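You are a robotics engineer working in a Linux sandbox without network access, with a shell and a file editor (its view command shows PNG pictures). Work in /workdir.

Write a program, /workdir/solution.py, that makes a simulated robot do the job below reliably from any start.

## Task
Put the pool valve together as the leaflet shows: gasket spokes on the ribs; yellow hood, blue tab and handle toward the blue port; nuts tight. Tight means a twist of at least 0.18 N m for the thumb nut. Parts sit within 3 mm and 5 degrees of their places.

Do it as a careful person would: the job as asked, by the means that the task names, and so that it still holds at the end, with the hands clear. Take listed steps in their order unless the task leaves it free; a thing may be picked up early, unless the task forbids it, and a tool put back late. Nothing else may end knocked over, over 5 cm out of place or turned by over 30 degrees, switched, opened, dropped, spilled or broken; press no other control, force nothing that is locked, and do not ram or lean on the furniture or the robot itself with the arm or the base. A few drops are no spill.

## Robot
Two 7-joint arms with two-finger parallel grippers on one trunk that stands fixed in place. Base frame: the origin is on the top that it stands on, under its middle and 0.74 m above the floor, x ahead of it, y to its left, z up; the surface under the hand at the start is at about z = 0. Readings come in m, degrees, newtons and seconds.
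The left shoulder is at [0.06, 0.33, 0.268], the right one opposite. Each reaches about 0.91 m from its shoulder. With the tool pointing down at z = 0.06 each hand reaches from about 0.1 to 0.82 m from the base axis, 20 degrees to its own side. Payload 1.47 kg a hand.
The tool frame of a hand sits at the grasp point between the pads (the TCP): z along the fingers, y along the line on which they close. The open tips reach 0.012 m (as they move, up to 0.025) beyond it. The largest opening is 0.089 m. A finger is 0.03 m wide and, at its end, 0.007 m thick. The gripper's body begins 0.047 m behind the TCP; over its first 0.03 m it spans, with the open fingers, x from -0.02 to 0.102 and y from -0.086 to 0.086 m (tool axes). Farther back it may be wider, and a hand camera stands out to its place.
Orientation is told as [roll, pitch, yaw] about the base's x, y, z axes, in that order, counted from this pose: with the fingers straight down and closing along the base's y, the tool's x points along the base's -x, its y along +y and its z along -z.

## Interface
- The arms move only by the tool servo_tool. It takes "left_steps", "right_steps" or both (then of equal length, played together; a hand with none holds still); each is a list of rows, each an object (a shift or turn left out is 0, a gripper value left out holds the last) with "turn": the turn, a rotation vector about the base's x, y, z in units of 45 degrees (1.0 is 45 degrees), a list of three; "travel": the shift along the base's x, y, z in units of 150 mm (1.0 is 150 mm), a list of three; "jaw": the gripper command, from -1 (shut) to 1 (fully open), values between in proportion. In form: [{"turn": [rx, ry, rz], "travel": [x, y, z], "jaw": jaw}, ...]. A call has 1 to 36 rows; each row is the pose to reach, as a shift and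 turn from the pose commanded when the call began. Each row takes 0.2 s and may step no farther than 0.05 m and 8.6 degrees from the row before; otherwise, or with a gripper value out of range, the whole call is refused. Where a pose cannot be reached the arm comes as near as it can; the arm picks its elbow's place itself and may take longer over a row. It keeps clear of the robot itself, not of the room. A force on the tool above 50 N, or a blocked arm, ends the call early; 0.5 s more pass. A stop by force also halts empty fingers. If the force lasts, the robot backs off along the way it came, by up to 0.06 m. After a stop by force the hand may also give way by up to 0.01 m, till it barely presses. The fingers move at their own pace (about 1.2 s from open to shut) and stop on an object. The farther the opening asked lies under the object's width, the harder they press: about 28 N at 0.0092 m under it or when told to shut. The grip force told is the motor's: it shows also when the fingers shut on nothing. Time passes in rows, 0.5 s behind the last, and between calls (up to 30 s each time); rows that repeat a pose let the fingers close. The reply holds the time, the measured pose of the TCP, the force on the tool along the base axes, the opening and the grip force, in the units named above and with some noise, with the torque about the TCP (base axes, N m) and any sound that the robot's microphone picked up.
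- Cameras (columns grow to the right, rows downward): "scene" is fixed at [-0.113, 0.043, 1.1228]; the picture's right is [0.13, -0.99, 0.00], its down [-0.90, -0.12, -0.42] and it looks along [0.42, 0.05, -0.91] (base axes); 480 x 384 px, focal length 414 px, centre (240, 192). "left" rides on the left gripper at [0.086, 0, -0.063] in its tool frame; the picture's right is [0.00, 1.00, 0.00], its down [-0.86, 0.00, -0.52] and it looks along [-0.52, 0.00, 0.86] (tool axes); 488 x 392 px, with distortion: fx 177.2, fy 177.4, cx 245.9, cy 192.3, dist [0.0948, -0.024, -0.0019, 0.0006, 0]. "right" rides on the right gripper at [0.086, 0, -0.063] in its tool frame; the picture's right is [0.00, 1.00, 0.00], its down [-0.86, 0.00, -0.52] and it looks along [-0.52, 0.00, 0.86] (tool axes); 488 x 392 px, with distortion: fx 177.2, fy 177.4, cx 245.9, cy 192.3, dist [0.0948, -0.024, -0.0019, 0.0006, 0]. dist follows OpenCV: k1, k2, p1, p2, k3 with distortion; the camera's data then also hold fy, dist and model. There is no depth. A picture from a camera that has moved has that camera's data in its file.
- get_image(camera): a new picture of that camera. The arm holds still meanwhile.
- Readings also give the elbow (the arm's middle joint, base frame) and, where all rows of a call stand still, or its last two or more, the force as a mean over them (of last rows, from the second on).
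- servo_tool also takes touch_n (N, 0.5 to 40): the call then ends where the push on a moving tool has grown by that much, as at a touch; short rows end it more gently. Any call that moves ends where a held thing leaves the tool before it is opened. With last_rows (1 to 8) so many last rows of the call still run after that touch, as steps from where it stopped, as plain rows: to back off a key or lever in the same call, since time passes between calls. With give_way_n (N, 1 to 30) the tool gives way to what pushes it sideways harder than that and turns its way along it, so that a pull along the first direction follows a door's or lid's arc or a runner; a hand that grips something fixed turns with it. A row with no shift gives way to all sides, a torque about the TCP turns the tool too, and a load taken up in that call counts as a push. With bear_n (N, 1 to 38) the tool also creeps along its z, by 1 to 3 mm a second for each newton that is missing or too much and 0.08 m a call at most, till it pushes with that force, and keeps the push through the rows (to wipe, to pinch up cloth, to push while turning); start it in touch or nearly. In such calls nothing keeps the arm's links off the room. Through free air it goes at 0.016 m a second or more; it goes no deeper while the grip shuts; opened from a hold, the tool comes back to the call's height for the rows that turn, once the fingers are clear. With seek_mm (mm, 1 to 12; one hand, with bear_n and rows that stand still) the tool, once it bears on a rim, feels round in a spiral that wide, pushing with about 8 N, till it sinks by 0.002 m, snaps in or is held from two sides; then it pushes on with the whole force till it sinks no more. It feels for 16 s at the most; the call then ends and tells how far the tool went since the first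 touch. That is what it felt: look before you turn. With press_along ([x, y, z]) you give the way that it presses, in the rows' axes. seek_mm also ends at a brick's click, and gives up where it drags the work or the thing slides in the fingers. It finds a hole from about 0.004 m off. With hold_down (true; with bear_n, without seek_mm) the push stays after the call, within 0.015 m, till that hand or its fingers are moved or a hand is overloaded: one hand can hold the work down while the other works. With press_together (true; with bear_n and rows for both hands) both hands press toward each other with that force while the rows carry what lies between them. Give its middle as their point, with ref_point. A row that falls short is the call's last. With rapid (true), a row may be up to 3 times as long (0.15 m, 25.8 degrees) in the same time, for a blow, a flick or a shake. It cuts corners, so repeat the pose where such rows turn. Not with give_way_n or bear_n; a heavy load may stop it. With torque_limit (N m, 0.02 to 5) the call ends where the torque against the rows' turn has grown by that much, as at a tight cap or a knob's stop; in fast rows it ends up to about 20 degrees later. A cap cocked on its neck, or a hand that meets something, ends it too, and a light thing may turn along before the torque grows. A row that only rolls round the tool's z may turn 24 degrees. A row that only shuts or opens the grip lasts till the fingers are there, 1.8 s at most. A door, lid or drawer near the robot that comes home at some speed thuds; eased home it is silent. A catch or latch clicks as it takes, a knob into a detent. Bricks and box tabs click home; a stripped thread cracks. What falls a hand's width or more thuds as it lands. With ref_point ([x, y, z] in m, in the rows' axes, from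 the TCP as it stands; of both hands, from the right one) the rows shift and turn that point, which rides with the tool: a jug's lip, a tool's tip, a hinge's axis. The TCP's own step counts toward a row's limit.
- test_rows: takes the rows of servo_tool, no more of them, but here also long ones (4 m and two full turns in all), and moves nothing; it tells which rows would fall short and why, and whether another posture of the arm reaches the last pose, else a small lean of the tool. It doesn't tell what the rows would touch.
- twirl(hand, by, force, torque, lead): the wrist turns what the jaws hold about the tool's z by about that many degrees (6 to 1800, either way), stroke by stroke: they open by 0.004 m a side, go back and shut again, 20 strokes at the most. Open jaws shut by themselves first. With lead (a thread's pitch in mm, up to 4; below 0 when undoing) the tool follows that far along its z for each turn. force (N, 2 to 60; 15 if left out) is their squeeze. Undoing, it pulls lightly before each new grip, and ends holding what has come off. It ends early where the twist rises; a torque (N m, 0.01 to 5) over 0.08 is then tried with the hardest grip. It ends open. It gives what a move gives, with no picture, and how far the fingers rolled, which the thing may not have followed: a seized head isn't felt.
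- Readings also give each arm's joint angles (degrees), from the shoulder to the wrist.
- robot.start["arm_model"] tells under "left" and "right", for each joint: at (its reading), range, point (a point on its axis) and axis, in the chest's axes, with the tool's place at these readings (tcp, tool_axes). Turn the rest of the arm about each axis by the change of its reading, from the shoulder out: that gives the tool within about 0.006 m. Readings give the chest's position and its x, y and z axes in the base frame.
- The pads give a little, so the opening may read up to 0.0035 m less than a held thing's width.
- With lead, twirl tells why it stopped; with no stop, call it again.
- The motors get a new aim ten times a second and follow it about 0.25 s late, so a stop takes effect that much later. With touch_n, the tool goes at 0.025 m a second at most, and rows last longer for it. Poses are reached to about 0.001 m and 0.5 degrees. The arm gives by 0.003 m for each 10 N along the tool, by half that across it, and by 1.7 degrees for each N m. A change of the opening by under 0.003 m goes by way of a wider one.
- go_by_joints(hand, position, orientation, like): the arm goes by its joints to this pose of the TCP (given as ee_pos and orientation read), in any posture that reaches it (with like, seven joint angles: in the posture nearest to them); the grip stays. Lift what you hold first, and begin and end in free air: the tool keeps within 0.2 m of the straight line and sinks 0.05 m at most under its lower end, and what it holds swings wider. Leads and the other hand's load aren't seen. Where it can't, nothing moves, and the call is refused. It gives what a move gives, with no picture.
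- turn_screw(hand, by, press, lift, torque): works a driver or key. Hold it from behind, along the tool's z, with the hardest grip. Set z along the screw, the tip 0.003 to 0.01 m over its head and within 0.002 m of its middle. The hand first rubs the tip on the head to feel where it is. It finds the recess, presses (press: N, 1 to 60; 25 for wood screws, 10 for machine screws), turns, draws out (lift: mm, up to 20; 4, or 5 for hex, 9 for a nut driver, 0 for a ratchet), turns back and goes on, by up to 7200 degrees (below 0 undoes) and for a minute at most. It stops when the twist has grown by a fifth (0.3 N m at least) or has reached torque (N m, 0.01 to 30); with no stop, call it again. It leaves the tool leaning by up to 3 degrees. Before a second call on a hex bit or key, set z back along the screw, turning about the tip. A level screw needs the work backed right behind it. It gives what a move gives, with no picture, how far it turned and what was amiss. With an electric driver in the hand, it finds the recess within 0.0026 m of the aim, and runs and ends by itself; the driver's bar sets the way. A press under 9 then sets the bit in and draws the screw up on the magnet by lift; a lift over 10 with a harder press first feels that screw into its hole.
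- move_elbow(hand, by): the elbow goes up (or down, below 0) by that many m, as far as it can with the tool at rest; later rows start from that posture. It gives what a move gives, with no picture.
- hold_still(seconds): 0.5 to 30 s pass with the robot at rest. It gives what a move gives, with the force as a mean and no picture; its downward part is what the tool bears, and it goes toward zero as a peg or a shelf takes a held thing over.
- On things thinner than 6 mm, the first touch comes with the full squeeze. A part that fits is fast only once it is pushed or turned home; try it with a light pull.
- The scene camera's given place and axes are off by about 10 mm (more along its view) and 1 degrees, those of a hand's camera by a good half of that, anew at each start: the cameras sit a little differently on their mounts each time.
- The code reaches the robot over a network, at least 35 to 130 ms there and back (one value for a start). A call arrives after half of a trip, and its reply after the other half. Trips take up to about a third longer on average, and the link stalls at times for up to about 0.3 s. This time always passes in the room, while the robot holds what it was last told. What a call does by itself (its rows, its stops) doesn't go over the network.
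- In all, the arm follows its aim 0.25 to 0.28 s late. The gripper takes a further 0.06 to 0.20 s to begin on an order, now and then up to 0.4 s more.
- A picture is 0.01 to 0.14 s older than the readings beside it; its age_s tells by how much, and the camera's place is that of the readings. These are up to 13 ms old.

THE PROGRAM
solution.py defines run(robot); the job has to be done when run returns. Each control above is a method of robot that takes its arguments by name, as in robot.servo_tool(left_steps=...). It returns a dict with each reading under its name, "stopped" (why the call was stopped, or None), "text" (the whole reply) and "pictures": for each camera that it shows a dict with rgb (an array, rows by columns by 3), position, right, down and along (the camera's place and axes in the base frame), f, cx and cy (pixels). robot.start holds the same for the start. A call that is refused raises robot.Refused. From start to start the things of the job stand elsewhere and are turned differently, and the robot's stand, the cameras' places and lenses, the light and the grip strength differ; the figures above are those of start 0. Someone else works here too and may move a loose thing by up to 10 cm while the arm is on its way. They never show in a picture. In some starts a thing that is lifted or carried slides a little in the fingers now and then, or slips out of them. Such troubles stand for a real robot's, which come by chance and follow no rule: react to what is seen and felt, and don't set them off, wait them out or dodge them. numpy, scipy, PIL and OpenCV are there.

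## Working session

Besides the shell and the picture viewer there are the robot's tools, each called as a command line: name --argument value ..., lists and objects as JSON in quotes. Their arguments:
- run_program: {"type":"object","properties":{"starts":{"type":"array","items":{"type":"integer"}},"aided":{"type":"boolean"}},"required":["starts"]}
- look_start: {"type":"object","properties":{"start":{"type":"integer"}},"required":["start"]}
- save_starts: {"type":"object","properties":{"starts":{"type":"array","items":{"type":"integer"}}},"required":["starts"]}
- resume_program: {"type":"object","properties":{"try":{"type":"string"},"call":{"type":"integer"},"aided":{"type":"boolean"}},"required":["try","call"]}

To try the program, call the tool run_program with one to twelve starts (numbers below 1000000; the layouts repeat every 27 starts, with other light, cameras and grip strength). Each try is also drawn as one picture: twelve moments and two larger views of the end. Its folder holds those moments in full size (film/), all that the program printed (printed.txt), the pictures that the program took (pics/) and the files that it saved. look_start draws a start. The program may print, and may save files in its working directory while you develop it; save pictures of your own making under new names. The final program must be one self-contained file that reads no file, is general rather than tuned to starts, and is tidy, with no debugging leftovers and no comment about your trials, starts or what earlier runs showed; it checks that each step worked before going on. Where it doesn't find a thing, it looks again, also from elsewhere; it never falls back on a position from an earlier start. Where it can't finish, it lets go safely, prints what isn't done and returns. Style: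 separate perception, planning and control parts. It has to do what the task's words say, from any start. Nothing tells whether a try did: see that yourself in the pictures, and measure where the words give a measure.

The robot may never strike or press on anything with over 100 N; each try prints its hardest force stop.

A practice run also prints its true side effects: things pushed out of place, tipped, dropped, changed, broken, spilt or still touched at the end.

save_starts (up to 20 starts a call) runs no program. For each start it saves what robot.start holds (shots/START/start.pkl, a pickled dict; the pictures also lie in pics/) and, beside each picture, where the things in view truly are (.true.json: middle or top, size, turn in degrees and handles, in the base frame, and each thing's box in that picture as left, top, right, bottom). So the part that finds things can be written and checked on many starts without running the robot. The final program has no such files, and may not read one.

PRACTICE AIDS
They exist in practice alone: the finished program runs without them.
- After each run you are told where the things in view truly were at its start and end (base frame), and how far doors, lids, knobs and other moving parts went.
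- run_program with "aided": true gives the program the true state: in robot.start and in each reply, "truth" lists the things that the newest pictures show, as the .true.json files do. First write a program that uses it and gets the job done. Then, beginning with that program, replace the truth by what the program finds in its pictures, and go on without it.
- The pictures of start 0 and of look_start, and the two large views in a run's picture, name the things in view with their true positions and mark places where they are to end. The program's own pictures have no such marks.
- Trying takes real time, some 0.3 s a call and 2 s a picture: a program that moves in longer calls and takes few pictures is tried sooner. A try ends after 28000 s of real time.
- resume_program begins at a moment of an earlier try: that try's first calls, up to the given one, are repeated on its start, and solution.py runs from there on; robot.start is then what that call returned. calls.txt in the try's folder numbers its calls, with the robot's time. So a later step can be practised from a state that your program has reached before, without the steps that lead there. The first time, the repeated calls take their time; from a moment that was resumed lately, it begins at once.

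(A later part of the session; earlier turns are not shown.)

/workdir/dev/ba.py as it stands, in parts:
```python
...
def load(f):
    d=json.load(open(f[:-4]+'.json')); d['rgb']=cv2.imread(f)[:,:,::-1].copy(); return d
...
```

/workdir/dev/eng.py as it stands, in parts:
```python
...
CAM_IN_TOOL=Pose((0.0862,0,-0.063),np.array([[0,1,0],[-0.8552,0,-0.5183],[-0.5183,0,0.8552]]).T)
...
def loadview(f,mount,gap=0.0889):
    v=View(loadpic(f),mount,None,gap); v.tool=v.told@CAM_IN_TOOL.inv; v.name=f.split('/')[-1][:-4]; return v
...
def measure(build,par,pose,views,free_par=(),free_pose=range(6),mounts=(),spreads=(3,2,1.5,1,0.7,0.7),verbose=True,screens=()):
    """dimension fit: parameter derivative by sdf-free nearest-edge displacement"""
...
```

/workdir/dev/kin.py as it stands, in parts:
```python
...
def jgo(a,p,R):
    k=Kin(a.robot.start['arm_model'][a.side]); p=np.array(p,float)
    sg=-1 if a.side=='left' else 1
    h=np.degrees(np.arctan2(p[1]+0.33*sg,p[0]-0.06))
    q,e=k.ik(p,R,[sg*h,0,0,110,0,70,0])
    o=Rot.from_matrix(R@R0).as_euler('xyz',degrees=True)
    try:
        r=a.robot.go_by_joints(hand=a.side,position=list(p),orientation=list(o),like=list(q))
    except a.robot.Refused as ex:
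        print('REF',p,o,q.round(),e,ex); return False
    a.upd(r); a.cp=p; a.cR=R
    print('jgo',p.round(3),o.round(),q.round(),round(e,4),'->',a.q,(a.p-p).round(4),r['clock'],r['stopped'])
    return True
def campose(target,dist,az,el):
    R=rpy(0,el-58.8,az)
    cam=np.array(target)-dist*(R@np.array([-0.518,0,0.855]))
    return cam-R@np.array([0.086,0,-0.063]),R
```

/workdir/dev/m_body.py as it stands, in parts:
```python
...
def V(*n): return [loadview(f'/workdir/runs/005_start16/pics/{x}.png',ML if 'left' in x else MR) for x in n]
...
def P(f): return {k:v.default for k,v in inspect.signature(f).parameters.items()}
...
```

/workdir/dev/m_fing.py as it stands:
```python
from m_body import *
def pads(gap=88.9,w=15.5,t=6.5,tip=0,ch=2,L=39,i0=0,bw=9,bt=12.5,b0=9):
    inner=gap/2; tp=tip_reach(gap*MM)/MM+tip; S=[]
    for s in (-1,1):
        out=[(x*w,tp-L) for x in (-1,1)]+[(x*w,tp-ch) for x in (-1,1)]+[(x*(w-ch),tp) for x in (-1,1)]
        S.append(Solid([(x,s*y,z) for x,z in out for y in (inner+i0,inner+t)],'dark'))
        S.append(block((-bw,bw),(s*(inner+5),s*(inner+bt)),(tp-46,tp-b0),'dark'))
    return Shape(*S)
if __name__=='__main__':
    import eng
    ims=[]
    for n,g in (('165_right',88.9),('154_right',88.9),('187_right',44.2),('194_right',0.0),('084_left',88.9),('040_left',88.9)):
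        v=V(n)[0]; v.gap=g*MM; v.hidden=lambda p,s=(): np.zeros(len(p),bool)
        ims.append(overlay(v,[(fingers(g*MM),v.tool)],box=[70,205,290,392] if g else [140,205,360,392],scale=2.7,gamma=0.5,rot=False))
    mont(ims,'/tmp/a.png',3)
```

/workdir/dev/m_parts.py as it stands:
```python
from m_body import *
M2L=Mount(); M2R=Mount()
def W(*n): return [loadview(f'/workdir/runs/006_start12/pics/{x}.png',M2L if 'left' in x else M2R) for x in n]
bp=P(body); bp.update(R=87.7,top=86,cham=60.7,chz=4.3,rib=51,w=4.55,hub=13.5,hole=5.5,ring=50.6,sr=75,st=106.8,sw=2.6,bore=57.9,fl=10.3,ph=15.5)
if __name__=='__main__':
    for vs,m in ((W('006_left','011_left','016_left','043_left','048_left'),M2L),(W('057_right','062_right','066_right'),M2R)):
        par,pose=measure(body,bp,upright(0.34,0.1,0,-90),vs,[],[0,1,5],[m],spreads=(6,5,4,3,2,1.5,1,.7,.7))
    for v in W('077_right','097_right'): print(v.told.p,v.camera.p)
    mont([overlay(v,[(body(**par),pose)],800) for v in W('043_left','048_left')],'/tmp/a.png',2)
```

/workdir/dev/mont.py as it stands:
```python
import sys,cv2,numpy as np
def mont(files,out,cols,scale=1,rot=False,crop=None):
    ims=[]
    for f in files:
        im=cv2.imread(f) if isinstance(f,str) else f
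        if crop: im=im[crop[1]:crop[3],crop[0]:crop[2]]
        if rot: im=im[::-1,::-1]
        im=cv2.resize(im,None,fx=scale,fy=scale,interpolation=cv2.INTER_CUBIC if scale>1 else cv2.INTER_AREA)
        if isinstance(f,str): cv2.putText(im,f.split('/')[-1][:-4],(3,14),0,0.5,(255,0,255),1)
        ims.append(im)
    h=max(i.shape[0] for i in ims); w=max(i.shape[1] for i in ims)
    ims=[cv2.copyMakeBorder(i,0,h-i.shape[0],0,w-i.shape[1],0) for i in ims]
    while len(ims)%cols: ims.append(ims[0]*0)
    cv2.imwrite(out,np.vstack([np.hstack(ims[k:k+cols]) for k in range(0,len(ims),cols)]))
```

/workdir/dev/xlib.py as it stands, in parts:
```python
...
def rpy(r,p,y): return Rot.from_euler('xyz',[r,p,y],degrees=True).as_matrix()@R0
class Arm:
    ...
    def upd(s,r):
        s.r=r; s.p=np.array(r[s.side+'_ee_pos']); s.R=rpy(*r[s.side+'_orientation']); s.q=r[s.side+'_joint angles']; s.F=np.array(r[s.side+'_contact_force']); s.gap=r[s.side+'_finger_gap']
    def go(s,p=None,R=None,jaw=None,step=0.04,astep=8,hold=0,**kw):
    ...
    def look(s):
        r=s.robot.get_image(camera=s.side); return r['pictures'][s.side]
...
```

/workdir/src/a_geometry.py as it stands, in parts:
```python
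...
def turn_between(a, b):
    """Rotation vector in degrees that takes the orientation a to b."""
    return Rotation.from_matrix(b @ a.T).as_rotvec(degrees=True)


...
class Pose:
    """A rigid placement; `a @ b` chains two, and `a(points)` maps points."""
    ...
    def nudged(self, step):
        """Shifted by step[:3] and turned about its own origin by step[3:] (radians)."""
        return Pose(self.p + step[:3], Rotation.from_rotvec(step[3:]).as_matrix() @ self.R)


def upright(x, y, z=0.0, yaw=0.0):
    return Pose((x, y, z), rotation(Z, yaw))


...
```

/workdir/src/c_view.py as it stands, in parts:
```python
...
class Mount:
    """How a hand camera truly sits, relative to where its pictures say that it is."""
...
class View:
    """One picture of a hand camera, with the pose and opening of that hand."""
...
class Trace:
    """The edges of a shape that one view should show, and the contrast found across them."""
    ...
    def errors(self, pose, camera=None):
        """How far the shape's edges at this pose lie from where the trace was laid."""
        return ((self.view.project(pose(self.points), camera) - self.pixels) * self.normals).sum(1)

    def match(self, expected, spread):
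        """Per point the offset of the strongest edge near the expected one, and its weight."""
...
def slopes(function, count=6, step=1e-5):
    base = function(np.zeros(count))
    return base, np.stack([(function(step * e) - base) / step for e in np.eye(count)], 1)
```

View /tmp/a.png

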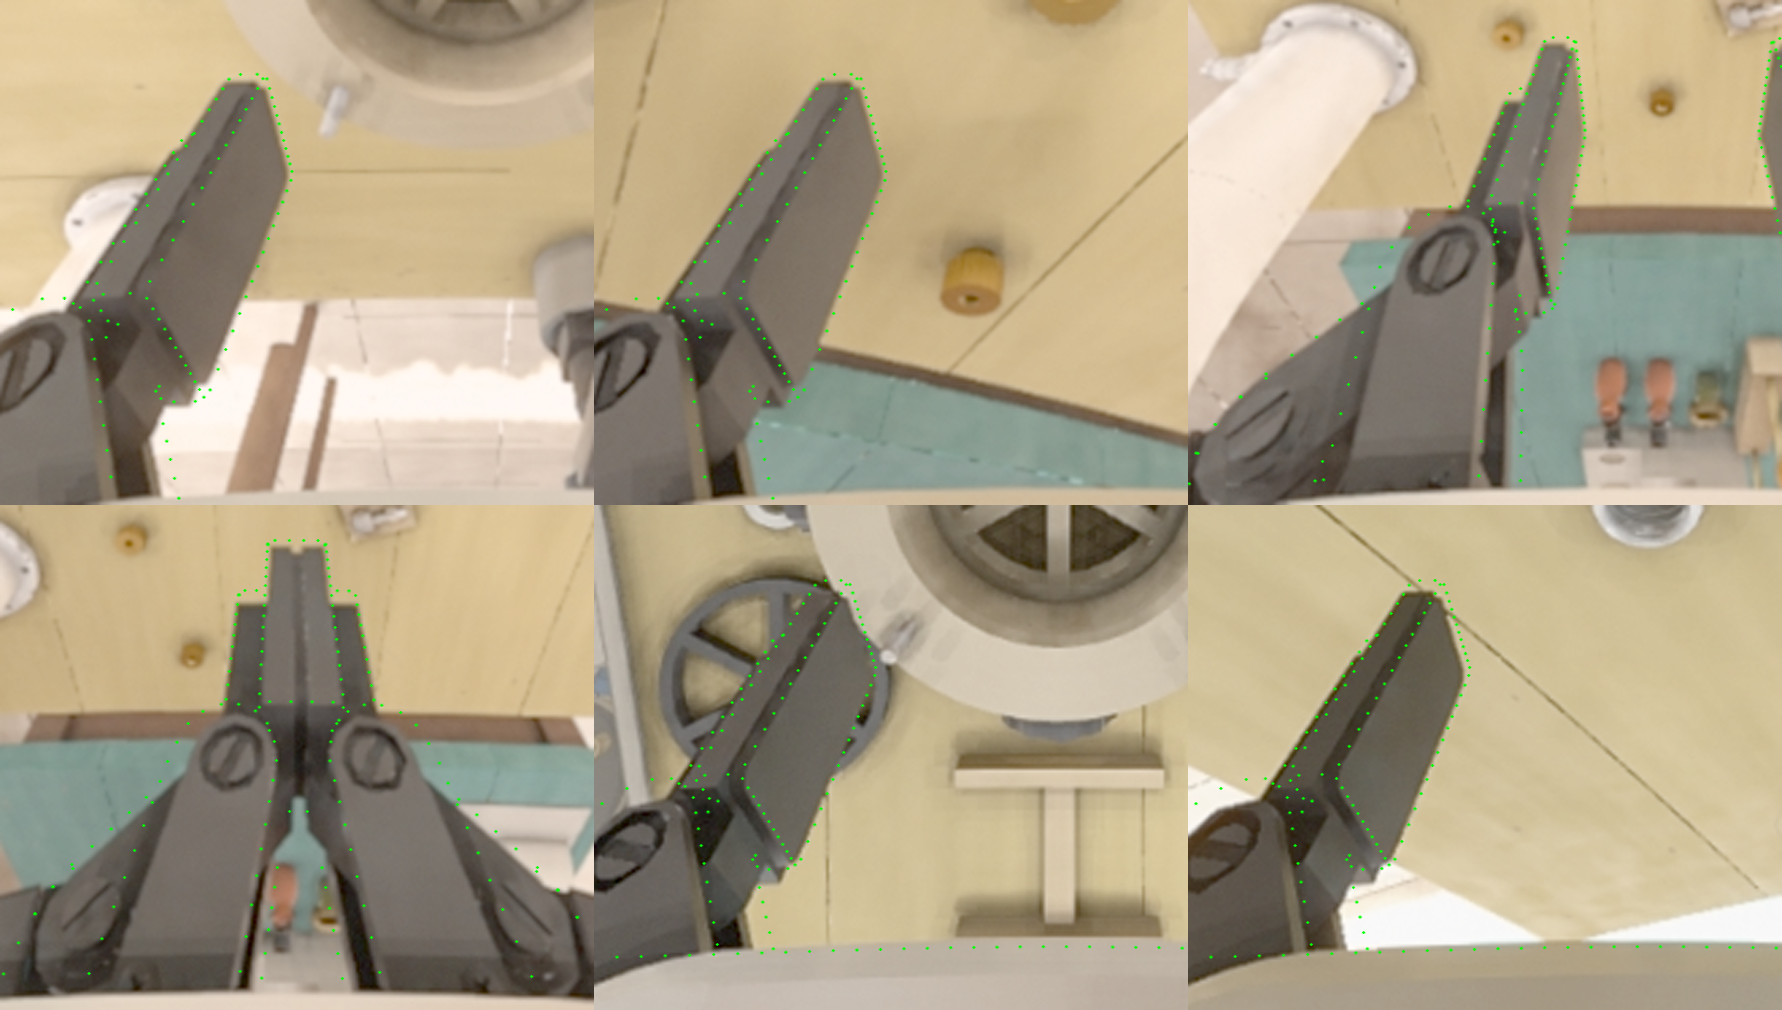

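```bash
cd /workdir/dev; cat > m_fing2.py <<'EOF'
from m_fing import *
par=P(pads); par.update(ch=3,i0=0.3)
for side,names in (('right',['154_right','135_right','149_right','111_right','144_right']),('left',['040_left','045_left','010_left','006_left'])):
    vs=V(*names)
    for v in vs:
        v.told=CAM_IN_TOOL; v.tool=Pose()
        v.hidden=lambda p,s=(): p[:,2]<-0.022
    p,q=measure(pads,par,Pose(),vs,['w','t','ch'],[0,1,2],spreads=(3,2,1.5,1,.7,.7))
    p2,q=measure(pads,p,q,vs,['w','t','ch','i0'],spreads=(1.5,1,.7,.7)); print(turn_between(np.eye(3),q.R))
    par=p
v=V('154_right')[0]
print(v.told.R.T@v.tool.R)
import pickle
for i in (0,1,2):
  d=pickle.load(open(f'../shots/{i}/start.pkl','rb'))
  for s in ('left','right'):
    pic=d['pictures'][s]; T=Pose(d[s+'_ee_pos'],Rotation.from_euler('xyz',d[s+'_orientation'],degrees=True).as_matrix()@np.diag([-1,1,-1])); c=T.inv@Pose(pic['position'],np.array([pic['right'],pic['down'],pic['along']]).T); print(c.p.round(4),c.R.T.round(4).tolist())
EOF
python3 m_fing2.py
```

```text
[('154_right', 142, 0.54, 0.29), ('135_right', 142, 0.52, 0.29), ('149_right', 142, 0.47, 0.34), ('111_right', 142, 0.44, 0.32), ('144_right', 142, 0.48, 0.31)]
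pose [-0.17  0.06 -0.85] yaw 0.00 tilt 0.00
w=14.73(0.03), t=8.03(0.03), ch=0.33(0.06)
[('154_right', 140, 0.65, 0.22), ('135_right', 140, 0.62, 0.23), ('149_right', 140, 0.63, 0.24), ('111_right', 140, 0.53, 0.26), ('144_right', 140, 0.61, 0.23)]
pose [ 0.53  0.02 -1.64] yaw 0.14 tilt 0.55
w=14.54(0.02), t=7.57(0.03), ch=0.07(0.05), i0=-0.18(0.02)
[ 0.0493751  -0.54667502  0.14447585]
[('040_left', 136, 0.61, 0.27), ('045_left', 136, 0.56, 0.25), ('010_left', 136, 0.6, 0.23), ('006_left', 136, 0.59, 0.25)]
pose [-0.52  0.01 -1.94] yaw 0.00 tilt 0.00
w=14.73(0.03), t=8.03(0.03), ch=0.10(0.06)
[('040_left', 136, 0.74, 0.19), ('045_left', 136, 0.68, 0.18), ('010_left', 136, 0.67, 0.18), ('006_left', 136, 0.7, 0.18)]
pose [ 0.68  0.12 -3.  ] yaw 0.15 tilt 0.45
w=14.52(0.03), t=7.33(0.04), ch=0.03(0.06), i0=-0.32(0.02)
[ 0.11533317 -0.43150519  0.14655706]
[[ 1.33303294e-16  1.00000000e+00  5.83863645e-17]
 [-8.55200000e-01 -1.16854836e-16 -5.18300000e-01]
 [-5.18300000e-01 -4.95999615e-18  8.55200000e-01]]
[ 0.0863 -0.0008 -0.0624] [[-0.0003, 1.0, 0.0011], [-0.8553, 0.0003, -0.5181], [-0.5181, -0.0011, 0.8553]]
[ 0.0861  0.0002 -0.0635] [[-0.0002, 1.0, 0.001], [-0.8549, 0.0003, -0.5188], [-0.5188, -0.0009, 0.8549]]
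[ 0.0869 -0.0005 -0.0624] [[-0.0009, 1.0, 0.0008], [-0.8557, -0.0004, -0.5174], [-0.5174, -0.0012, 0.8557]]
[ 0.0858  0.0003 -0.0639] [[-0.0001, 1.0, 0.0013], [-0.8559, 0.0005, -0.5171], [-0.5171, -0.0012, 0.8559]]
[ 0.0862 -0.0015 -0.062 ] [[-0.0003, 1.0, -0.0006], [-0.8553, -0.0006, -0.518], [-0.518, 0.0004, 0.8553]]
[ 0.0861  0.0007 -0.0639] [[-0.0003, 1.0, -0.0005], [-0.8553, -0.0005, -0.5183], [-0.5183, 0.0002, 0.8553]]
```

```bash
cd /workdir/dev; cat > /tmp/t.py <<'EOF'
import sys; sys.path.append('/workdir/dev')
from eng import *
import re,pickle
L=[l for l in open('/workdir/runs/004_start0/printed.txt') if re.match(r'\[ ?0\.',l)]
F=sorted(glob.glob('/workdir/runs/004_start0/pics/*left.png'))[2:]
for l,f in zip(L,F):
    p=np.array(l[1:l.index(']')].split(),float); v=loadview(f,Mount()); print(p,((v.tool.p-p)*1e3).round(1),(v.tool.R.T@(v.tool.p-p)*1e3).round(1))
for i in range(0,40,3):
  d=pickle.load(open(f'../shots/{i}/start.pkl','rb')); o=[]
  for s in ('left','right'):
    pic=d['pictures'][s]; T=Pose(d[s+'_ee_pos'],Rotation.from_euler('xyz',d[s+'_orientation'],degrees=True).as_matrix()@np.diag([-1,1,-1])); c=Pose(pic['position'],np.array([pic['right'],pic['down'],pic['along']]).T)@CAM_IN_TOOL.inv; m=d['arm_model'][s]; o+=[T.p,((c.p-T.p)*1e3).round(1),((np.array(m['tcp'])+[0,0,.268]-T.p)*1e3).round(1)]
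  print(i,*o)
EOF
python3 /tmp/t.py
```

```text
[0.6536 0.1884 0.2849] [-0.1 -0.4 -1.4] [ 0.7 -0.4  1.2]
[0.6602 0.0903 0.2851] [ 0.  -2.2 -1.6] [ 0.6 -2.2  1.4]
[ 0.6683 -0.0091  0.2847] [-0.6 -2.1 -1.4] [ 1.1 -2.1  1. ]
[ 0.6745 -0.109   0.286 ] [-0.9 -2.1 -2.6] [ 1.9 -2.1  2. ]
[0.6073 0.1905 0.2074] [ 0.7 -0.3  0. ] [-0.6 -0.3  0.3]
[0.6154 0.0898 0.2077] [-0.4 -1.5 -1. ] [ 0.8 -1.5  0.8]
[ 0.6212 -0.0101  0.2083] [ 0.  -0.7 -0.7] [ 0.3 -0.7  0.7]
[ 0.6287 -0.1088  0.209 ] [-0.1 -0.8 -0.7] [ 0.4 -0.8  0.5]
[0.569  0.1892 0.1332] [ 0.  -1.2 -0.6] [ 0.2 -1.2  0.5]
[0.5761 0.0917 0.1336] [ 0.1 -1.  -0.9] [ 0.2 -1.   0.9]
[ 0.5824 -0.0094  0.134 ] [-0.1 -1.1 -0.7] [ 0.3 -1.1  0.6]
[ 0.59   -0.1096  0.1342] [-0.1 -0.9 -0.8] [ 0.4 -0.9  0.7]
[0.3111 0.0897 0.1862] [ 0.2 -0.7 -1. ] [-0.2 -0.7  1. ]
[0.3272 0.0652 0.1848] [ 0.  -0.9 -0.7] [ 0.8 -0.5  0.7]
[0.3258 0.1139 0.1845] [ 0.3 -0.4 -0.1] [-0.5  0.   0.1]
[0.381  0.0906 0.1608] [ 0.5 -1.2 -0.6] [-0.7 -1.2  0.3]
0 [0.5274 0.0845 0.3526] [-0.1 -0.9 -0.6] [-0.2  0.   0. ] [ 0.3868 -0.2538  0.3174] [0.1 0.1 0.5] [ 0.1  0.  -0.2]
3 [0.4623 0.0158 0.3764] [-0.5  1.3 -1.1] [ 0.2 -0.1 -0.1] [ 0.4135 -0.4795  0.3094] [ 0.3 -0.6  0.9] [ 0.  -0.2  0.1]
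6 [0.3757 0.1111 0.3456] [-1.   0.6 -0.5] [-0.3  0.2  0.2] [ 0.4108 -0.2677  0.3032] [ 0.6 -0.1  0.5] [0.2 0.1 0.1]
9 [0.4615 0.035  0.3437] [ 1.4 -0.2 -0.8] [0.  0.  0.2] [ 0.3716 -0.2761  0.3341] [-0.8 -0.1  0.8] [-0.2  0.   0.2]
12 [0.3879 0.0544 0.3148] [ 0.1  0.9 -1. ] [0.  0.  0.1] [ 0.3899 -0.2492  0.2946] [-0.  -0.3  0.5] [0.1 0.1 0. ]
15 [0.3805 0.0925 0.3668] [-0.7 -0.7 -0.9] [ 0.   0.2 -0.1] [ 0.4198 -0.1948  0.3008] [0.2 0.3 1.1] [ 0.1 -0.1  0.4]
18 [0.5268 0.0868 0.3635] [ 0.7  1.4 -1. ] [ 0.1  0.  -0.1] [ 0.348  -0.1795  0.3871] [-0.  -0.5  0.7] [0.1 0.  0. ]
21 [0.3665 0.1378 0.3633] [ 0.9 -1.1 -0.8] [0.  0.2 0.1] [ 0.3775 -0.2675  0.3532] [-0.2  0.2  0.7] [ 0.2  0.1 -0.2]
24 [0.3509 0.1738 0.3362] [-0.9 -0.9 -1. ] [-0.1  0.2  0. ] [ 0.4251 -0.1834  0.2838] [-0.1  0.5  0.9] [-0.2  0.   0.2]
27 [0.3834 0.0795 0.3297] [ 0.9  0.4 -0.8] [0.1 0.  0. ] [ 0.3806 -0.2628  0.3557] [-0.1 -0.3  0.7] [0.  0.  0.1]
30 [0.4624 0.0227 0.3174] [-0.3  0.9 -0.4] [-0.1  0.1  0.3] [ 0.3854 -0.3929  0.3415] [-0.2 -0.2  0.6] [-0.2  0.   0. ]
33 [0.3738 0.1168 0.3403] [-1.2  0.8 -1. ] [0.  0.  0.1] [ 0.4057 -0.2229  0.3247] [ 0.2 -0.2  0.6] [0.  0.3 0.1]
36 [0.3902 0.0331 0.2936] [-0.2 -1.5 -1.1] [ 0.1  0.1 -0.1] [ 0.3513 -0.3011  0.3872] [-0.   0.5  0.8] [0.  0.1 0. ]
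39 [0.3725 0.121  0.3306] [-0.1  0.5 -0.6] [0. 0. 0.] [ 0.4115 -0.2115  0.3158] [ 0.2 -0.4  0.4] [ 0.2  0.  -0.1]
```

```bash
cd /workdir; cat dev/xlib.py dev/kin.py > solution.py; cat >> solution.py <<'EOF'
LOG=[]
def view(a,t,d,az,el):
    p,R=campose(t,d,az,el)
    if jgo(a,[p[0],p[1],max(0.2,p[2])],R):
        r0=a.go(p,step=0.03); r1=a.robot.hold_still(seconds=0.5); pic=a.look(); r2=a.robot.hold_still(seconds=1.0)
        LOG.append((a.side,p,R,[{k:v for k,v in r.items() if k!='pictures'} for r in (r0,r1,r2)],pic))
def run(robot):
    L=Arm(robot,'left'); Rr=Arm(robot,'right')
    B=[0.34,0.1,0.08]
    jgo(L,[0.3,0.45,0.3],rpy(0,0,90))
    for az,el in ((0,58.8),(60,58.8),(120,58.8),(180,58.8),(240,58.8),(290,58.8),(270,85),(90,40)): view(L,B,0.17,az,el)
    L.go([L.cp[0],L.cp[1],0.3]); jgo(L,[0.3,0.4,0.3],rpy(0,0,90))
    jgo(Rr,[0.3,-0.3,0.3],rpy(0,0,-90))
    for az,el in ((30,58.8),(-30,58.8),(-90,58.8),(-150,58.8),(-210,58.8),(-270,58.8),(-90,85),(90,40)): view(Rr,B,0.17,az,el)
    pickle.dump(LOG,open('log.pkl','wb'))
    a=Rr
    a.go([a.cp[0],a.cp[1],0.3]); jgo(a,[0.40,-0.42,0.15],rpy(0,0,-90)); a.go([0.40,-0.42,0.05],jaw=-1,hold=6)
    def show(t): 
        print(t,((a.p-a.cp)*1e3).round(1),a.r['right_orientation'],a.F,a.r['clock'],a.p)
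    show('at')
    for d in ([.5,0,0],[.5,0,0],[-.3,0,0],[-.3,0,0],[0,.5,0],[0,.5,0],[0,-.3,0],[0,-.3,0],[0,0,.5],[0,0,-.5],[0,0,-.3],[5,0,0],[0,5,0],[-5,-5,0]):
        a.go(a.cp+np.array(d)*1e-3); show(d); a.upd(robot.hold_still(seconds=0.5)); show('   held')
    for tn,st in ((3,0.004),(3,0.001)):
        a.go([0.40,-0.42,0.035]); r=a.go([0.40,-0.42,0.018],step=st,touch_n=tn); show('touch'); print(r['text'])
        a.upd(robot.hold_still(seconds=1)); show('held'); a.go(a.cp+[0,0,0.005]); show('up5')
    a.go([0.40,-0.42,0.027]); r=a.go(hold=10,bear_n=10); show('bear'); print(r['text']); a.upd(robot.hold_still(seconds=1)); show('held'); a.cp=a.p.copy(); a.go(a.cp+[0,0,0.02]); show('up')
    r=robot.test_rows(right_steps=[dict(travel=[-2,0,0]),dict(travel=[-2.3,0.6,0])]); print(r)
    a.go([0.4,-0.42,0.2])
EOF
```

```text
(no output)
```

run_program --starts '[22]'

```text
start 22: the program ran to its end; ended at 167 s after 129 calls; force stops 0; side effects: none; picture: runs/007_start22/film.png
truly, at the start (base frame, m): spoked gasket middle [0.492, 0.205, 0.004], turned -84.0 degrees; valve rotor middle [0.464, 0.529, 0.055], turned 161.0 degrees; thrust washer middle [0.459, 0.132, 0.003], turned -76.0 degrees; valve spring middle [0.541, 0.305, 0.012], turned 138.0 degrees; valve cover middle [0.218, -0.023, 0.021], turned 96.0 degrees; valve handle middle [0.48, 0.008, 0.013], turned 116.0 degrees; handle pin middle [0.453, -0.319, 0.018], turned -66.0 degrees; thumb nut middle [0.387, -0.18, 0.009], turned -73.0 degrees; thumb nut middle [0.194, -0.23, 0.009], turned 12.0 degrees; thumb nut middle [0.525, -0.233, 0.009], turned -85.0 degrees; thumb nut middle [0.378, -0.257, 0.009], turned 93.0 degrees; pin holder middle [0.453, -0.319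, 0.009], turned -66.0 degrees; handle rest middle [0.48, -0.074, 0.017], turned -90.0 degrees; leaflet middle [0.687, 0.099, 0.133], turned -91.0 degrees; gasket rest middle [0.34, 0.31, 0.006], turned -90.0 degrees
truly, at the end (base frame, m): spoked gasket middle [0.492, 0.205, 0.004], turned -84.0 degrees; valve rotor middle [0.464, 0.529, 0.055], turned 161.0 degrees; thrust washer middle [0.459, 0.132, 0.003], turned -76.0 degrees; valve spring middle [0.541, 0.305, 0.012], turned 138.0 degrees; valve cover middle [0.218, -0.023, 0.021], turned 96.0 degrees; valve handle middle [0.48, 0.008, 0.013], turned 116.0 degrees; handle pin middle [0.453, -0.319, 0.018], turned -66.0 degrees; thumb nut middle [0.387, -0.18, 0.009], turned -73.0 degrees; thumb nut middle [0.194, -0.23, 0.009], turned 12.0 degrees; thumb nut middle [0.525, -0.233, 0.009], turned -85.0 degrees; thumb nut middle [0.378, -0.257, 0.009], turned 93.0 degrees; pin holder middle [0.453, -0.319, 0.009], turned -66.0 degrees; gasket rest middle [0.34, 0.31, 0.006], turned -90.0 degrees; rotor rest middle [0.437, 0.466, 0.011], turned -89.0 degrees; handle rest middle [0.48, -0.074, 0.017], turned -90.0 degrees
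rque: [0.0, 0.04, -0.02]
left_finger_gap: 0.0888
left_gripper_force: 0.0
left_joint angles: [-16.1, -46.4, -0.1, 142.8, 0.0, 83.4, -106.3]
left_elbow: [-0.1095, 0.2788, 0.5074]
right_ee_pos: [0.3991, -0.4188, 0.0245]
right_orientation: [0.0, 0.0, -90.0]
right_contact_force: [-0.4, -0.9, 0.7]
right_torque: [0.02, -0.04, -0.04]
right_finger_gap: 0.0
right_gripper_force: 20.8
right_joint angles: [-12.8, 3.6, -1.8, 153.6, 0.2, 22.8, -104.8]
right_elbow: [0.1292, -0.3471, 0.5565]
right joints allow a turn about the tool's z of: [280.0, -70.0]
chest position: [-0.0001, -0.0002, 0.2681]
chest axes: [[1.0, 0.0, 0.0], [0.0, 1.0, 0.0], [0.0, 0.0, 1.0]]
stopped in row 13 (right hand): the force on the tool changed by as much as was asked; the commanded pose now lies on the row's line, as far along as the tool got
held [0.1 0.  0.1] [0.0, 0.0, -90.0] [0.2 0.4 0. ] 158.6 [ 0.3992 -0.4188  0.0246]
up5 [ 0.8 -1.2 -0.4] [0.0, 0.0, -90.0] [ 0.5  0.8 -0.7] 159.4 [ 0.3999 -0.42    0.0291]
bear [ 0.8 -1.4 -2.6] [0.1, 0.0, -90.0] [-2.1 -0.4  9.5] 163.1 [ 0.4008 -0.4214  0.0244]
clock: 163.1
left_ee_pos: [0.2999, 0.3998, 0.3004]
left_orientation: [-0.2, 0.0, 89.9]
left_contact_force: [0.0, -0.3, 0.9]
left_mean force: [0.09, -0.07, 0.0]
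left_torque: [0.05, 0.04, 0.02]
left_finger_gap: 0.0888
left_gripper_force: 0.1
left_joint angles: [-16.1, -46.4, -0.1, 142.8, 0.0, 83.4, -106.3]
left_elbow: [-0.1095, 0.2788, 0.5074]
right_ee_pos: [0.4008, -0.4214, 0.0244]
right_orientation: [0.1, 0.0, -90.0]
right_contact_force: [-2.1, -0.4, 9.5]
right_mean force: [-2.72, 0.6, 9.42]
right_torque: [0.04, 0.06, -0.04]
right_finger_gap: 0.0
right_gripper_force: 19.7
right_joint angles: [-13.0, 3.9, -1.9, 153.3, 0.4, 22.7, -105.3]
right_elbow: [0.1331, -0.3476, 0.5551]
right joints allow a turn about the tool's z of: [280.0, -70.0]
chest position: [-0.0001, -0.0002, 0.2681]
chest axes: [[1.0, 0.0, 0.0001], [0.0, 1.0, -0.0001], [-0.0001, 0.0001, 1.0]]
held [ 0.8 -1.4 -2.6] [0.1, 0.0, -90.0] [-2.7  1.1 11. ] 164.7 [ 0.4008 -0.4214  0.0244]
up [-0.5  0.1 -3.5] [0.0, 0.0, -89.9] [-0.5 -0.1  0.9] 165.5 [ 0.4003 -0.4213  0.0409]
{'stopped': None, 'text': "right hand would fall short: row 1, 2 (row 1: the arm would meet the robot's body; short by 0.13 m and 0.0 degrees; no clear posture reaches the last pose from here)", 'right hand would fall short': "row 1, 2 (row 1: the arm would meet the robot's body; short by 0.13 m and 0.0 degrees; no clear posture reaches the last pose from here)", 'pictures': {}}
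```

```bash
cd /workdir; grep -vE "^(left|right|chest|clock|jgo)" runs/007_start22/printed.txt | cut -c1-200| head -42; cat > dev/m_pose.py <<'EOF'
from m_parts import *
import pickle
LOG=pickle.load(open('/workdir/runs/007_start22/log.pkl','rb'))
def tp(r,s): return Pose(r[s+'_ee_pos'],Rotation.from_euler('xyz',r[s+'_orientation'],degrees=True).as_matrix()@np.diag([-1,1,-1]))
for s,p,R,rs,pic in LOG:
    v=View(pic,Mount(),None,0.0889); t=v.told@CAM_IN_TOOL.inv
    print(s,*[np.r_[(x.p-p)*1e3,turn_between(R,x.R)].round(1) for x in [tp(r,s) for r in rs]+[t]])
EOF
cd dev; python3 m_pose.py
```

```text
at [0.8 0.  0. ] [0.0, 0.0, -90.0] [-0.6 -0.5  0.3] 120.9 [ 0.4008 -0.42    0.05  ]
[0.5, 0, 0] [ 0.2  0.  -0.1] [0.0, 0.0, -90.0] [ 0.8 -1.7  0. ] 121.7 [ 0.4007 -0.42    0.0499]
   held [ 0.2  0.  -0.1] [0.0, 0.0, -90.0] [ 0.6  0.2 -0.4] 122.8 [ 0.4007 -0.42    0.0499]
[0.5, 0, 0] [-0.3  0.  -0.1] [0.0, 0.0, -90.0] [ 0.2  0.6 -0.1] 123.6 [ 0.4007 -0.42    0.0499]
   held [-0.3  0.  -0.1] [0.0, 0.0, -90.0] [-0.2  0.2 -0.9] 124.7 [ 0.4007 -0.42    0.0499]
[-0.3, 0, 0] [ 0.   0.  -0.1] [0.0, 0.0, -90.0] [ 0.2 -1.1 -0.3] 125.6 [ 0.4007 -0.42    0.0499]
   held [ 0.   0.  -0.1] [0.0, 0.0, -90.0] [ 0.   0.2 -1.4] 126.7 [ 0.4007 -0.42    0.0499]
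[-0.3, 0, 0] [ 0.3  0.  -0.1] [0.0, 0.0, -90.0] [ 0.  -0.1  0.3] 127.5 [ 0.4007 -0.42    0.0499]
   held [ 0.3  0.  -0.1] [0.0, 0.0, -90.0] [-0.6 -0.2  0.2] 128.6 [ 0.4007 -0.42    0.0499]
[0, 0.5, 0] [0.7 0.4 0.2] [0.0, 0.0, -90.0] [-1.  -0.4 -0.1] 129.5 [ 0.4011 -0.4191  0.0502]
   held [0.7 0.3 0.2] [0.0, 0.0, -90.0] [-0.6 -0.6  0.3] 130.6 [ 0.4011 -0.4192  0.0502]
[0, 0.5, 0] [-0.1  1.   0.9] [0.0, 0.0, -90.0] [-0.7 -0.8 -0.3] 131.4 [ 0.4003 -0.418   0.0509]
   held [-0.2  1.   0.9] [0.0, 0.0, -90.0] [0.5 0.5 0.8] 132.5 [ 0.4002 -0.418   0.0509]
[0, -0.3, 0] [-0.5  0.5  0.9] [0.0, 0.0, -89.9] [-0.2  0.5 -0.4] 133.3 [ 0.3999 -0.4188  0.0509]
   held [-0.5  0.5  0.9] [0.0, 0.0, -90.0] [ 0.3  0.2 -0.2] 134.4 [ 0.3999 -0.4188  0.0509]
[0, -0.3, 0] [ 0.7  0.5 -0.2] [0.0, 0.0, -90.0] [-0.3  0.4 -0.2] 135.3 [ 0.4011 -0.4191  0.0498]
   held [ 0.7  0.5 -0.3] [0.0, 0.0, -90.0] [ 0.5  0.1 -0.5] 136.4 [ 0.4011 -0.4191  0.0497]
[0, 0, 0.5] [ 0.7  0.5 -0.8] [0.0, 0.0, -90.0] [0.5 0.2 0. ] 137.2 [ 0.4011 -0.4191  0.0497]
   held [ 0.7  0.5 -0.8] [0.0, 0.0, -90.0] [-0.2 -0.2  1.1] 138.3 [ 0.4011 -0.4191  0.0497]
[0, 0, -0.5] [ 0.7  0.5 -0.3] [0.0, 0.0, -90.0] [-0.6  0.1 -0.8] 139.2 [ 0.4011 -0.4191  0.0497]
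   held [ 0.7  0.5 -0.3] [0.0, 0.0, -90.0] [ 0.1 -0.1  0. ] 140.3 [ 0.4011 -0.4191  0.0497]
[0, 0, -0.3] [0.7 0.5 0. ] [0.0, 0.0, -90.0] [-0.4  0.  -0.2] 141.1 [ 0.4011 -0.4191  0.0497]
   held [0.7 0.5 0. ] [0.0, 0.0, -90.0] [-1.   0.2  1. ] 142.2 [ 0.4011 -0.4191  0.0497]
[5, 0, 0] [0.6 0.3 0.1] [0.0, 0.0, -90.0] [-0.1 -0.4 -0.3] 143.1 [ 0.406  -0.4193  0.0498]
   held [0.6 0.3 0.1] [0.0, 0.0, -90.0] [-0.7 -0.3 -0.1] 144.2 [ 0.406  -0.4193  0.0498]
[0, 5, 0] [0.6 0.  0. ] [0.0, 0.0, -89.9] [-0.1  0.6  1.1] 145.0 [ 0.406  -0.4146  0.0497]
   held [ 0.6 -0.1  0. ] [0.0, 0.0, -90.0] [-0.1 -0.1 -0.4] 146.1 [ 0.406  -0.4147  0.0497]
[-5, -5, 0] [ 0.7 -0.1  0.1] [0.0, 0.0, -90.0] [-0.8 -0.1  0.6] 146.9 [ 0.4011 -0.4197  0.0498]
   held [ 0.6  0.1 -0.1] [0.0, 0.0, -90.0] [ 0.1 -0.3  0.4] 148.1 [ 0.401  -0.4195  0.0496]
STOP stopped in row 5 (right hand): the force on the tool changed by as much as was asked; the commanded pose now lies on the row's line, as far along as the tool got
touch [0. 0. 0.] [0.0, 0.0, -90.0] [-1.4 -0.7  1. ] 150.5 [ 0.4004 -0.4207  0.0245]
stopped in row 5 (right hand): the force on the tool changed by as much as was asked; the commanded pose now lies on the row's line, as far along as the tool got
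held [-0.8  0.2 -0.1] [0.0, 0.0, -90.0] [ 0.9  0.4 -0.1] 152.2 [ 0.3996 -0.4205  0.0244]
up5 [-0.8  1.6 -0. ] [0.0, 0.0, -89.9] [ 0.1 -0.4  1.1] 153.0 [ 0.3996 -0.4191  0.0295]
STOP stopped in row 13 (right hand): the force on the tool changed by as much as was asked; the commanded pose now lies on the row's line, as far along as the tool got
touch [0. 0. 0.] [0.0, 0.0, -90.0] [-0.4 -0.9  0.7] 156.9 [ 0.3991 -0.4188  0.0245]
stopped in row 13 (right hand): the force on the tool changed by as much as was asked; the commanded pose now lies on the row's line, as far along as the tool got
held [0.1 0.  0.1] [0.0, 0.0, -90.0] [0.2 0.4 0. ] 158.6 [ 0.3992 -0.4188  0.0246]
up5 [ 0.8 -1.2 -0.4] [0.0, 0.0, -90.0] [ 0.5  0.8 -0.7] 159.4 [ 0.3999 -0.42    0.0291]
bear [ 0.8 -1.4 -2.6] [0.1, 0.0, -90.0] [-2.1 -0.4  9.5] 163.1 [ 0.4008 -0.4214  0.0244]
held [ 0.8 -1.4 -2.6] [0.1, 0.0, -90.0] [-2.7  1.1 11. ] 164.7 [ 0.4008 -0.4214  0.0244]
up [-0.5  0.1 -3.5] [0.0, 0.0, -89.9] [-0.5 -0.1  0.9] 165.5 [ 0.4003 -0.4213  0.0409]
left [0.3 0.4 0.7 0.1 0.2 0.3] [-0.   0.5  0.4  0.1  0.1  0.2] [-0.   0.5  0.4  0.1  0.1  0.2] [-1.6  0.5 -0.2  0.1  0.2  0.2]
left [-0.7  0.9  0.3  0.1  0.1 -0.2] [-0.6  0.9  0.8  0.   0.  -0.2] [-0.6  1.   0.7  0.   0.  -0.2] [-1.6  0.9 -0.3 -0.1  0.  -0.3]
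left [0.6 0.1 1.3 0.  0.  0.1] [ 0.5  0.1  1.4 -0.1 -0.1  0.1] [ 0.5  0.1  1.4 -0.1 -0.1  0.1] [-0.6  0.2  0.3 -0.1 -0.1  0. ]
left [ 0.1  0.9  0.9 -0.1 -0.   0.1] [ 0.2  0.9 -0.3 -0.1 -0.1 -0. ] [ 0.2  0.9 -0.3 -0.1 -0.1 -0. ] [-0.8  0.7 -1.2 -0.1 -0.1 -0. ]
left [-0.  -0.5 -0.1 -0.1 -0.1 -0.3] [-0.1 -0.4  0.2 -0.1 -0.2 -0.3] [-0.1 -0.4  0.2 -0.1 -0.2 -0.3] [-1.6 -0.1 -0.9 -0.  -0.2 -0.3]
left [1.4 2.1 1.  0.1 0.1 0. ] [ 1.2  2.   1.2  0.   0.  -0. ] [ 1.2  2.1  1.2  0.   0.  -0. ] [ 0.1  1.9  0.4  0.1  0.1 -0.1]
left [ 0.1  0.1  0.7 -0.   0.1  0.3] [ 0.2 -0.4  0.5 -0.1  0.1  0.3] [ 0.2 -0.4  0.4 -0.1  0.1  0.3] [-1.  -0.4 -0.2  0.   0.1  0.2]
left [ 0.2 -0.   1.3 -0.1 -0.1  0.3] [ 0.1  0.2  0.8 -0.2 -0.1  0.3] [ 0.1  0.2  0.8 -0.2 -0.1  0.3] [-1.2  0.1 -0.  -0.3 -0.1  0.2]
right [ 1.1 -1.5  1.4 -0.1  0.3 -0.2] [ 0.7 -1.7  0.5 -0.1  0.2 -0.2] [ 0.7 -1.6  0.5 -0.1  0.2 -0.2] [ 1.3 -1.5  1.2 -0.1  0.3 -0.2]
right [ 0.9  0.5 -0.1  0.   0.   0. ] [ 1.1  0.5 -0.  -0.  -0.1  0. ] [ 1.1  0.5 -0.1 -0.1 -0.1 -0.1] [ 1.5  0.5  0.6  0.1  0.  -0.1]
right [ 0.5  0.4 -0.   0.  -0.1  0.2] [ 0.5  0.1 -0.   0.1 -0.2  0.2] [ 0.5  0.1 -0.1  0.1 -0.2  0.2] [ 0.7  0.5  0.8  0.1 -0.2  0.1]
right [-1.  -0.5 -0.8  0.  -0.2  0.1] [-1.1 -0.7 -0.6  0.  -0.2  0.1] [-1.1 -0.6 -0.8  0.  -0.2  0.1] [-0.7 -0.5  0.2  0.1 -0.3  0.1]
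right [-0.8  0.   0.4 -0.1  0.1  0. ] [-0.9  0.1  0.8 -0.1  0.1  0. ] [-0.9  0.1  0.8 -0.1  0.1  0. ] [ 0.2  0.6  1.7 -0.1 -0.1 -0.1]
right [-0.9  0.5  0.5  0.   0.  -0. ] [-0.9  0.1  0.2  0.   0.  -0. ] [-0.9  0.1  0.   0.   0.  -0. ] [-0.5  0.4  0.9 -0.1 -0.  -0.1]
right [ 0.4  0.1  0.2  0.   0.1 -0.1] [ 0.4  0.  -0.3  0.   0.1 -0.1] [ 0.4  0.  -0.3  0.   0.1 -0.1] [ 0.9  0.3  0.5  0.1  0.1 -0.1]
right [ 0.5  1.   1.5 -0.1 -0.1  0.1] [ 0.2  0.7  1.1 -0.1 -0.2  0. ] [ 0.3  0.8  1.2 -0.1 -0.2  0. ] [ 0.5  1.   1.6 -0.1 -0.1 -0. ]
```

```bash
cd /workdir/dev; cat >> m_pose.py <<'EOF'
from m_fing import pads
PADS=pads(w=14.6,t=7.6,ch=0.3,tip=-0.8,i0=0)
def finger_mount(vs,m):
    # coarse grid on translation, then edge fit
    v=vs[0]; hid=[x.hidden for x in vs]
    for x in vs: x.hidden=lambda p,s=(),x=x: x.tool.inv(p)[:,2]<-0.022
    T=[Trace(PADS,x.tool,x,[],30) for x in vs]
    J=slopes(lambda s:T[0].errors(v.tool,v.told@Pose().nudged(s)))[1][:,:3]
    g=np.arange(-14,14.1,1.0)*1e-3; G=np.stack(np.meshgrid(g,g,g),-1).reshape(-1,3)
    C=np.mean([cv2.GaussianBlur(np.minimum(t.contrast,4),(0,1),1.5) for t in T if len(t.points)==len(T[0].points)],0)
    idx=np.clip(np.round((G@J.T-T[0].offsets[0])/0.5).astype(int),0,C.shape[1]-1)
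    sc=C[np.arange(len(J)),idx].mean(1); m.offset=Pose(G[sc.argmax()])
    for x,h in zip(vs,hid): x.hidden=h
    print('finger init',m.offset.p*1e3,sc.max())
if __name__=='__main__':
  for side in ('left','right'):
    for mode in ('cam','ee'):
        m=Mount(); vs=[]
        for s,p,R,rs,pic in LOG:
            if s!=side: continue
            v=View(pic,m,tp(rs[1],s),0.0889); v.name=''
            if mode=='ee': v.told=v.tool@CAM_IN_TOOL
            else: v.tool=v.told@CAM_IN_TOOL.inv
            vs.append(v)
        finger_mount(vs,m)
        par,pose=measure(body,bp,upright(0.34,0.1,0,-90),vs,[],[0,1,2,5],[m],spreads=(3,2,1.5,1,.7,.7))
        D=[]
        for v in vs:
            _,q=measure(body,par,pose,[v],free_pose=[0,1,2],spreads=(1,.7),verbose=False); D.append((q.p-pose.p)*1e3)
        print(side,mode,np.array(D).round(2).T,np.std(D,0).round(2))
EOF
sed -i 's/^    print(s,\*/    if 0: print(s,*/' m_pose.py; python3 m_pose.py
```

```text
finger init [ 1. -1.  3.] 1.8777865
[('', 1017, 0.51, 0.28), ('', 1035, 0.49, 0.3), ('', 1065, 0.48, 0.3), ('', 1144, 0.43, 0.35), ('', 1058, 0.46, 0.32), ('', 1082, 0.5, 0.29), ('', 1106, 0.51, 0.27), ('', 1121, 0.44, 0.33)]
pose [338.9   99.89  -1.78] yaw -89.74 tilt 0.00

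mount [ 1.01 -1.45  3.6 ] [ 0.275 -0.416 -1.288]
left cam [[ 0.   -0.04 -0.09 -0.09  0.02  0.04  0.   -0.12]
 [-0.02 -0.08  0.06 -0.2   0.18 -0.05  0.02 -0.06]
 [ 0.01  0.01  0.04 -0.05 -0.05  0.14 -0.07  0.06]] [0.06 0.1  0.06]
finger init [ 1. -1.  3.] 1.8777865
[('', 1018, 0.48, 0.3), ('', 1035, 0.48, 0.31), ('', 1066, 0.48, 0.3), ('', 1145, 0.48, 0.31), ('', 1058, 0.43, 0.34), ('', 1082, 0.52, 0.28), ('', 1106, 0.51, 0.28), ('', 1121, 0.46, 0.31)]
pose [340.08  99.86  -0.95] yaw -89.35 tilt 0.00

mount [ 0.19 -1.37  3.51] [ 0.354 -0.18  -1.581]
left ee [[ 0.24 -0.11 -0.09 -0.12  0.22  0.   -0.07  0.05]
 [-0.02 -0.13 -0.06  0.02  0.02  0.02  0.04 -0.06]
 [-0.22  0.16  0.18  0.01  0.09  0.07 -0.17  0.05]] [0.13 0.06 0.13]
finger init [ 1.  0. -2.] 2.1443753
[('', 1027, 0.49, 0.29), ('', 1029, 0.52, 0.28), ('', 1070, 0.5, 0.29), ('', 1086, 0.47, 0.3), ('', 1091, 0.49, 0.29), ('', 1068, 0.48, 0.29), ('', 1109, 0.47, 0.3), ('', 1126, 0.46, 0.3)]
pose [ 3.4055e+02  1.0020e+02 -2.9000e-01] yaw -89.99 tilt 0.00

mount [ 1.22 -0.8  -2.02] [-0.228 -0.269 -0.121]
right cam [[ 0.01  0.07 -0.05 -0.02  0.12 -0.03  0.09 -0.08]
 [ 0.01 -0.09  0.07 -0.06  0.05  0.02  0.03  0.01]
 [-0.11 -0.05  0.02  0.21  0.08  0.09 -0.02 -0.11]] [0.07 0.05 0.1 ]
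finger init [ 1.  0. -2.] 2.1443753
[('', 1027, 0.48, 0.29), ('', 1031, 0.51, 0.28), ('', 1070, 0.48, 0.3), ('', 1092, 0.49, 0.29), ('', 1091, 0.4, 0.37), ('', 1066, 0.48, 0.29), ('', 1107, 0.46, 0.3), ('', 1127, 0.44, 0.32)]
pose [340.06  99.92  -1.03] yaw -89.81 tilt 0.00

mount [ 0.78 -0.72 -2.1 ] [-0.149 -0.167 -0.225]
right ee [[-0.02  0.08  0.12  0.   -0.35  0.09 -0.08  0.16]
 [ 0.01 -0.03  0.1  -0.01 -0.08 -0.05  0.07 -0.11]
 [-0.09  0.06 -0.13  0.14 -0.05  0.05 -0.1   0.1 ]] [0.15 0.07 0.1 ]
```

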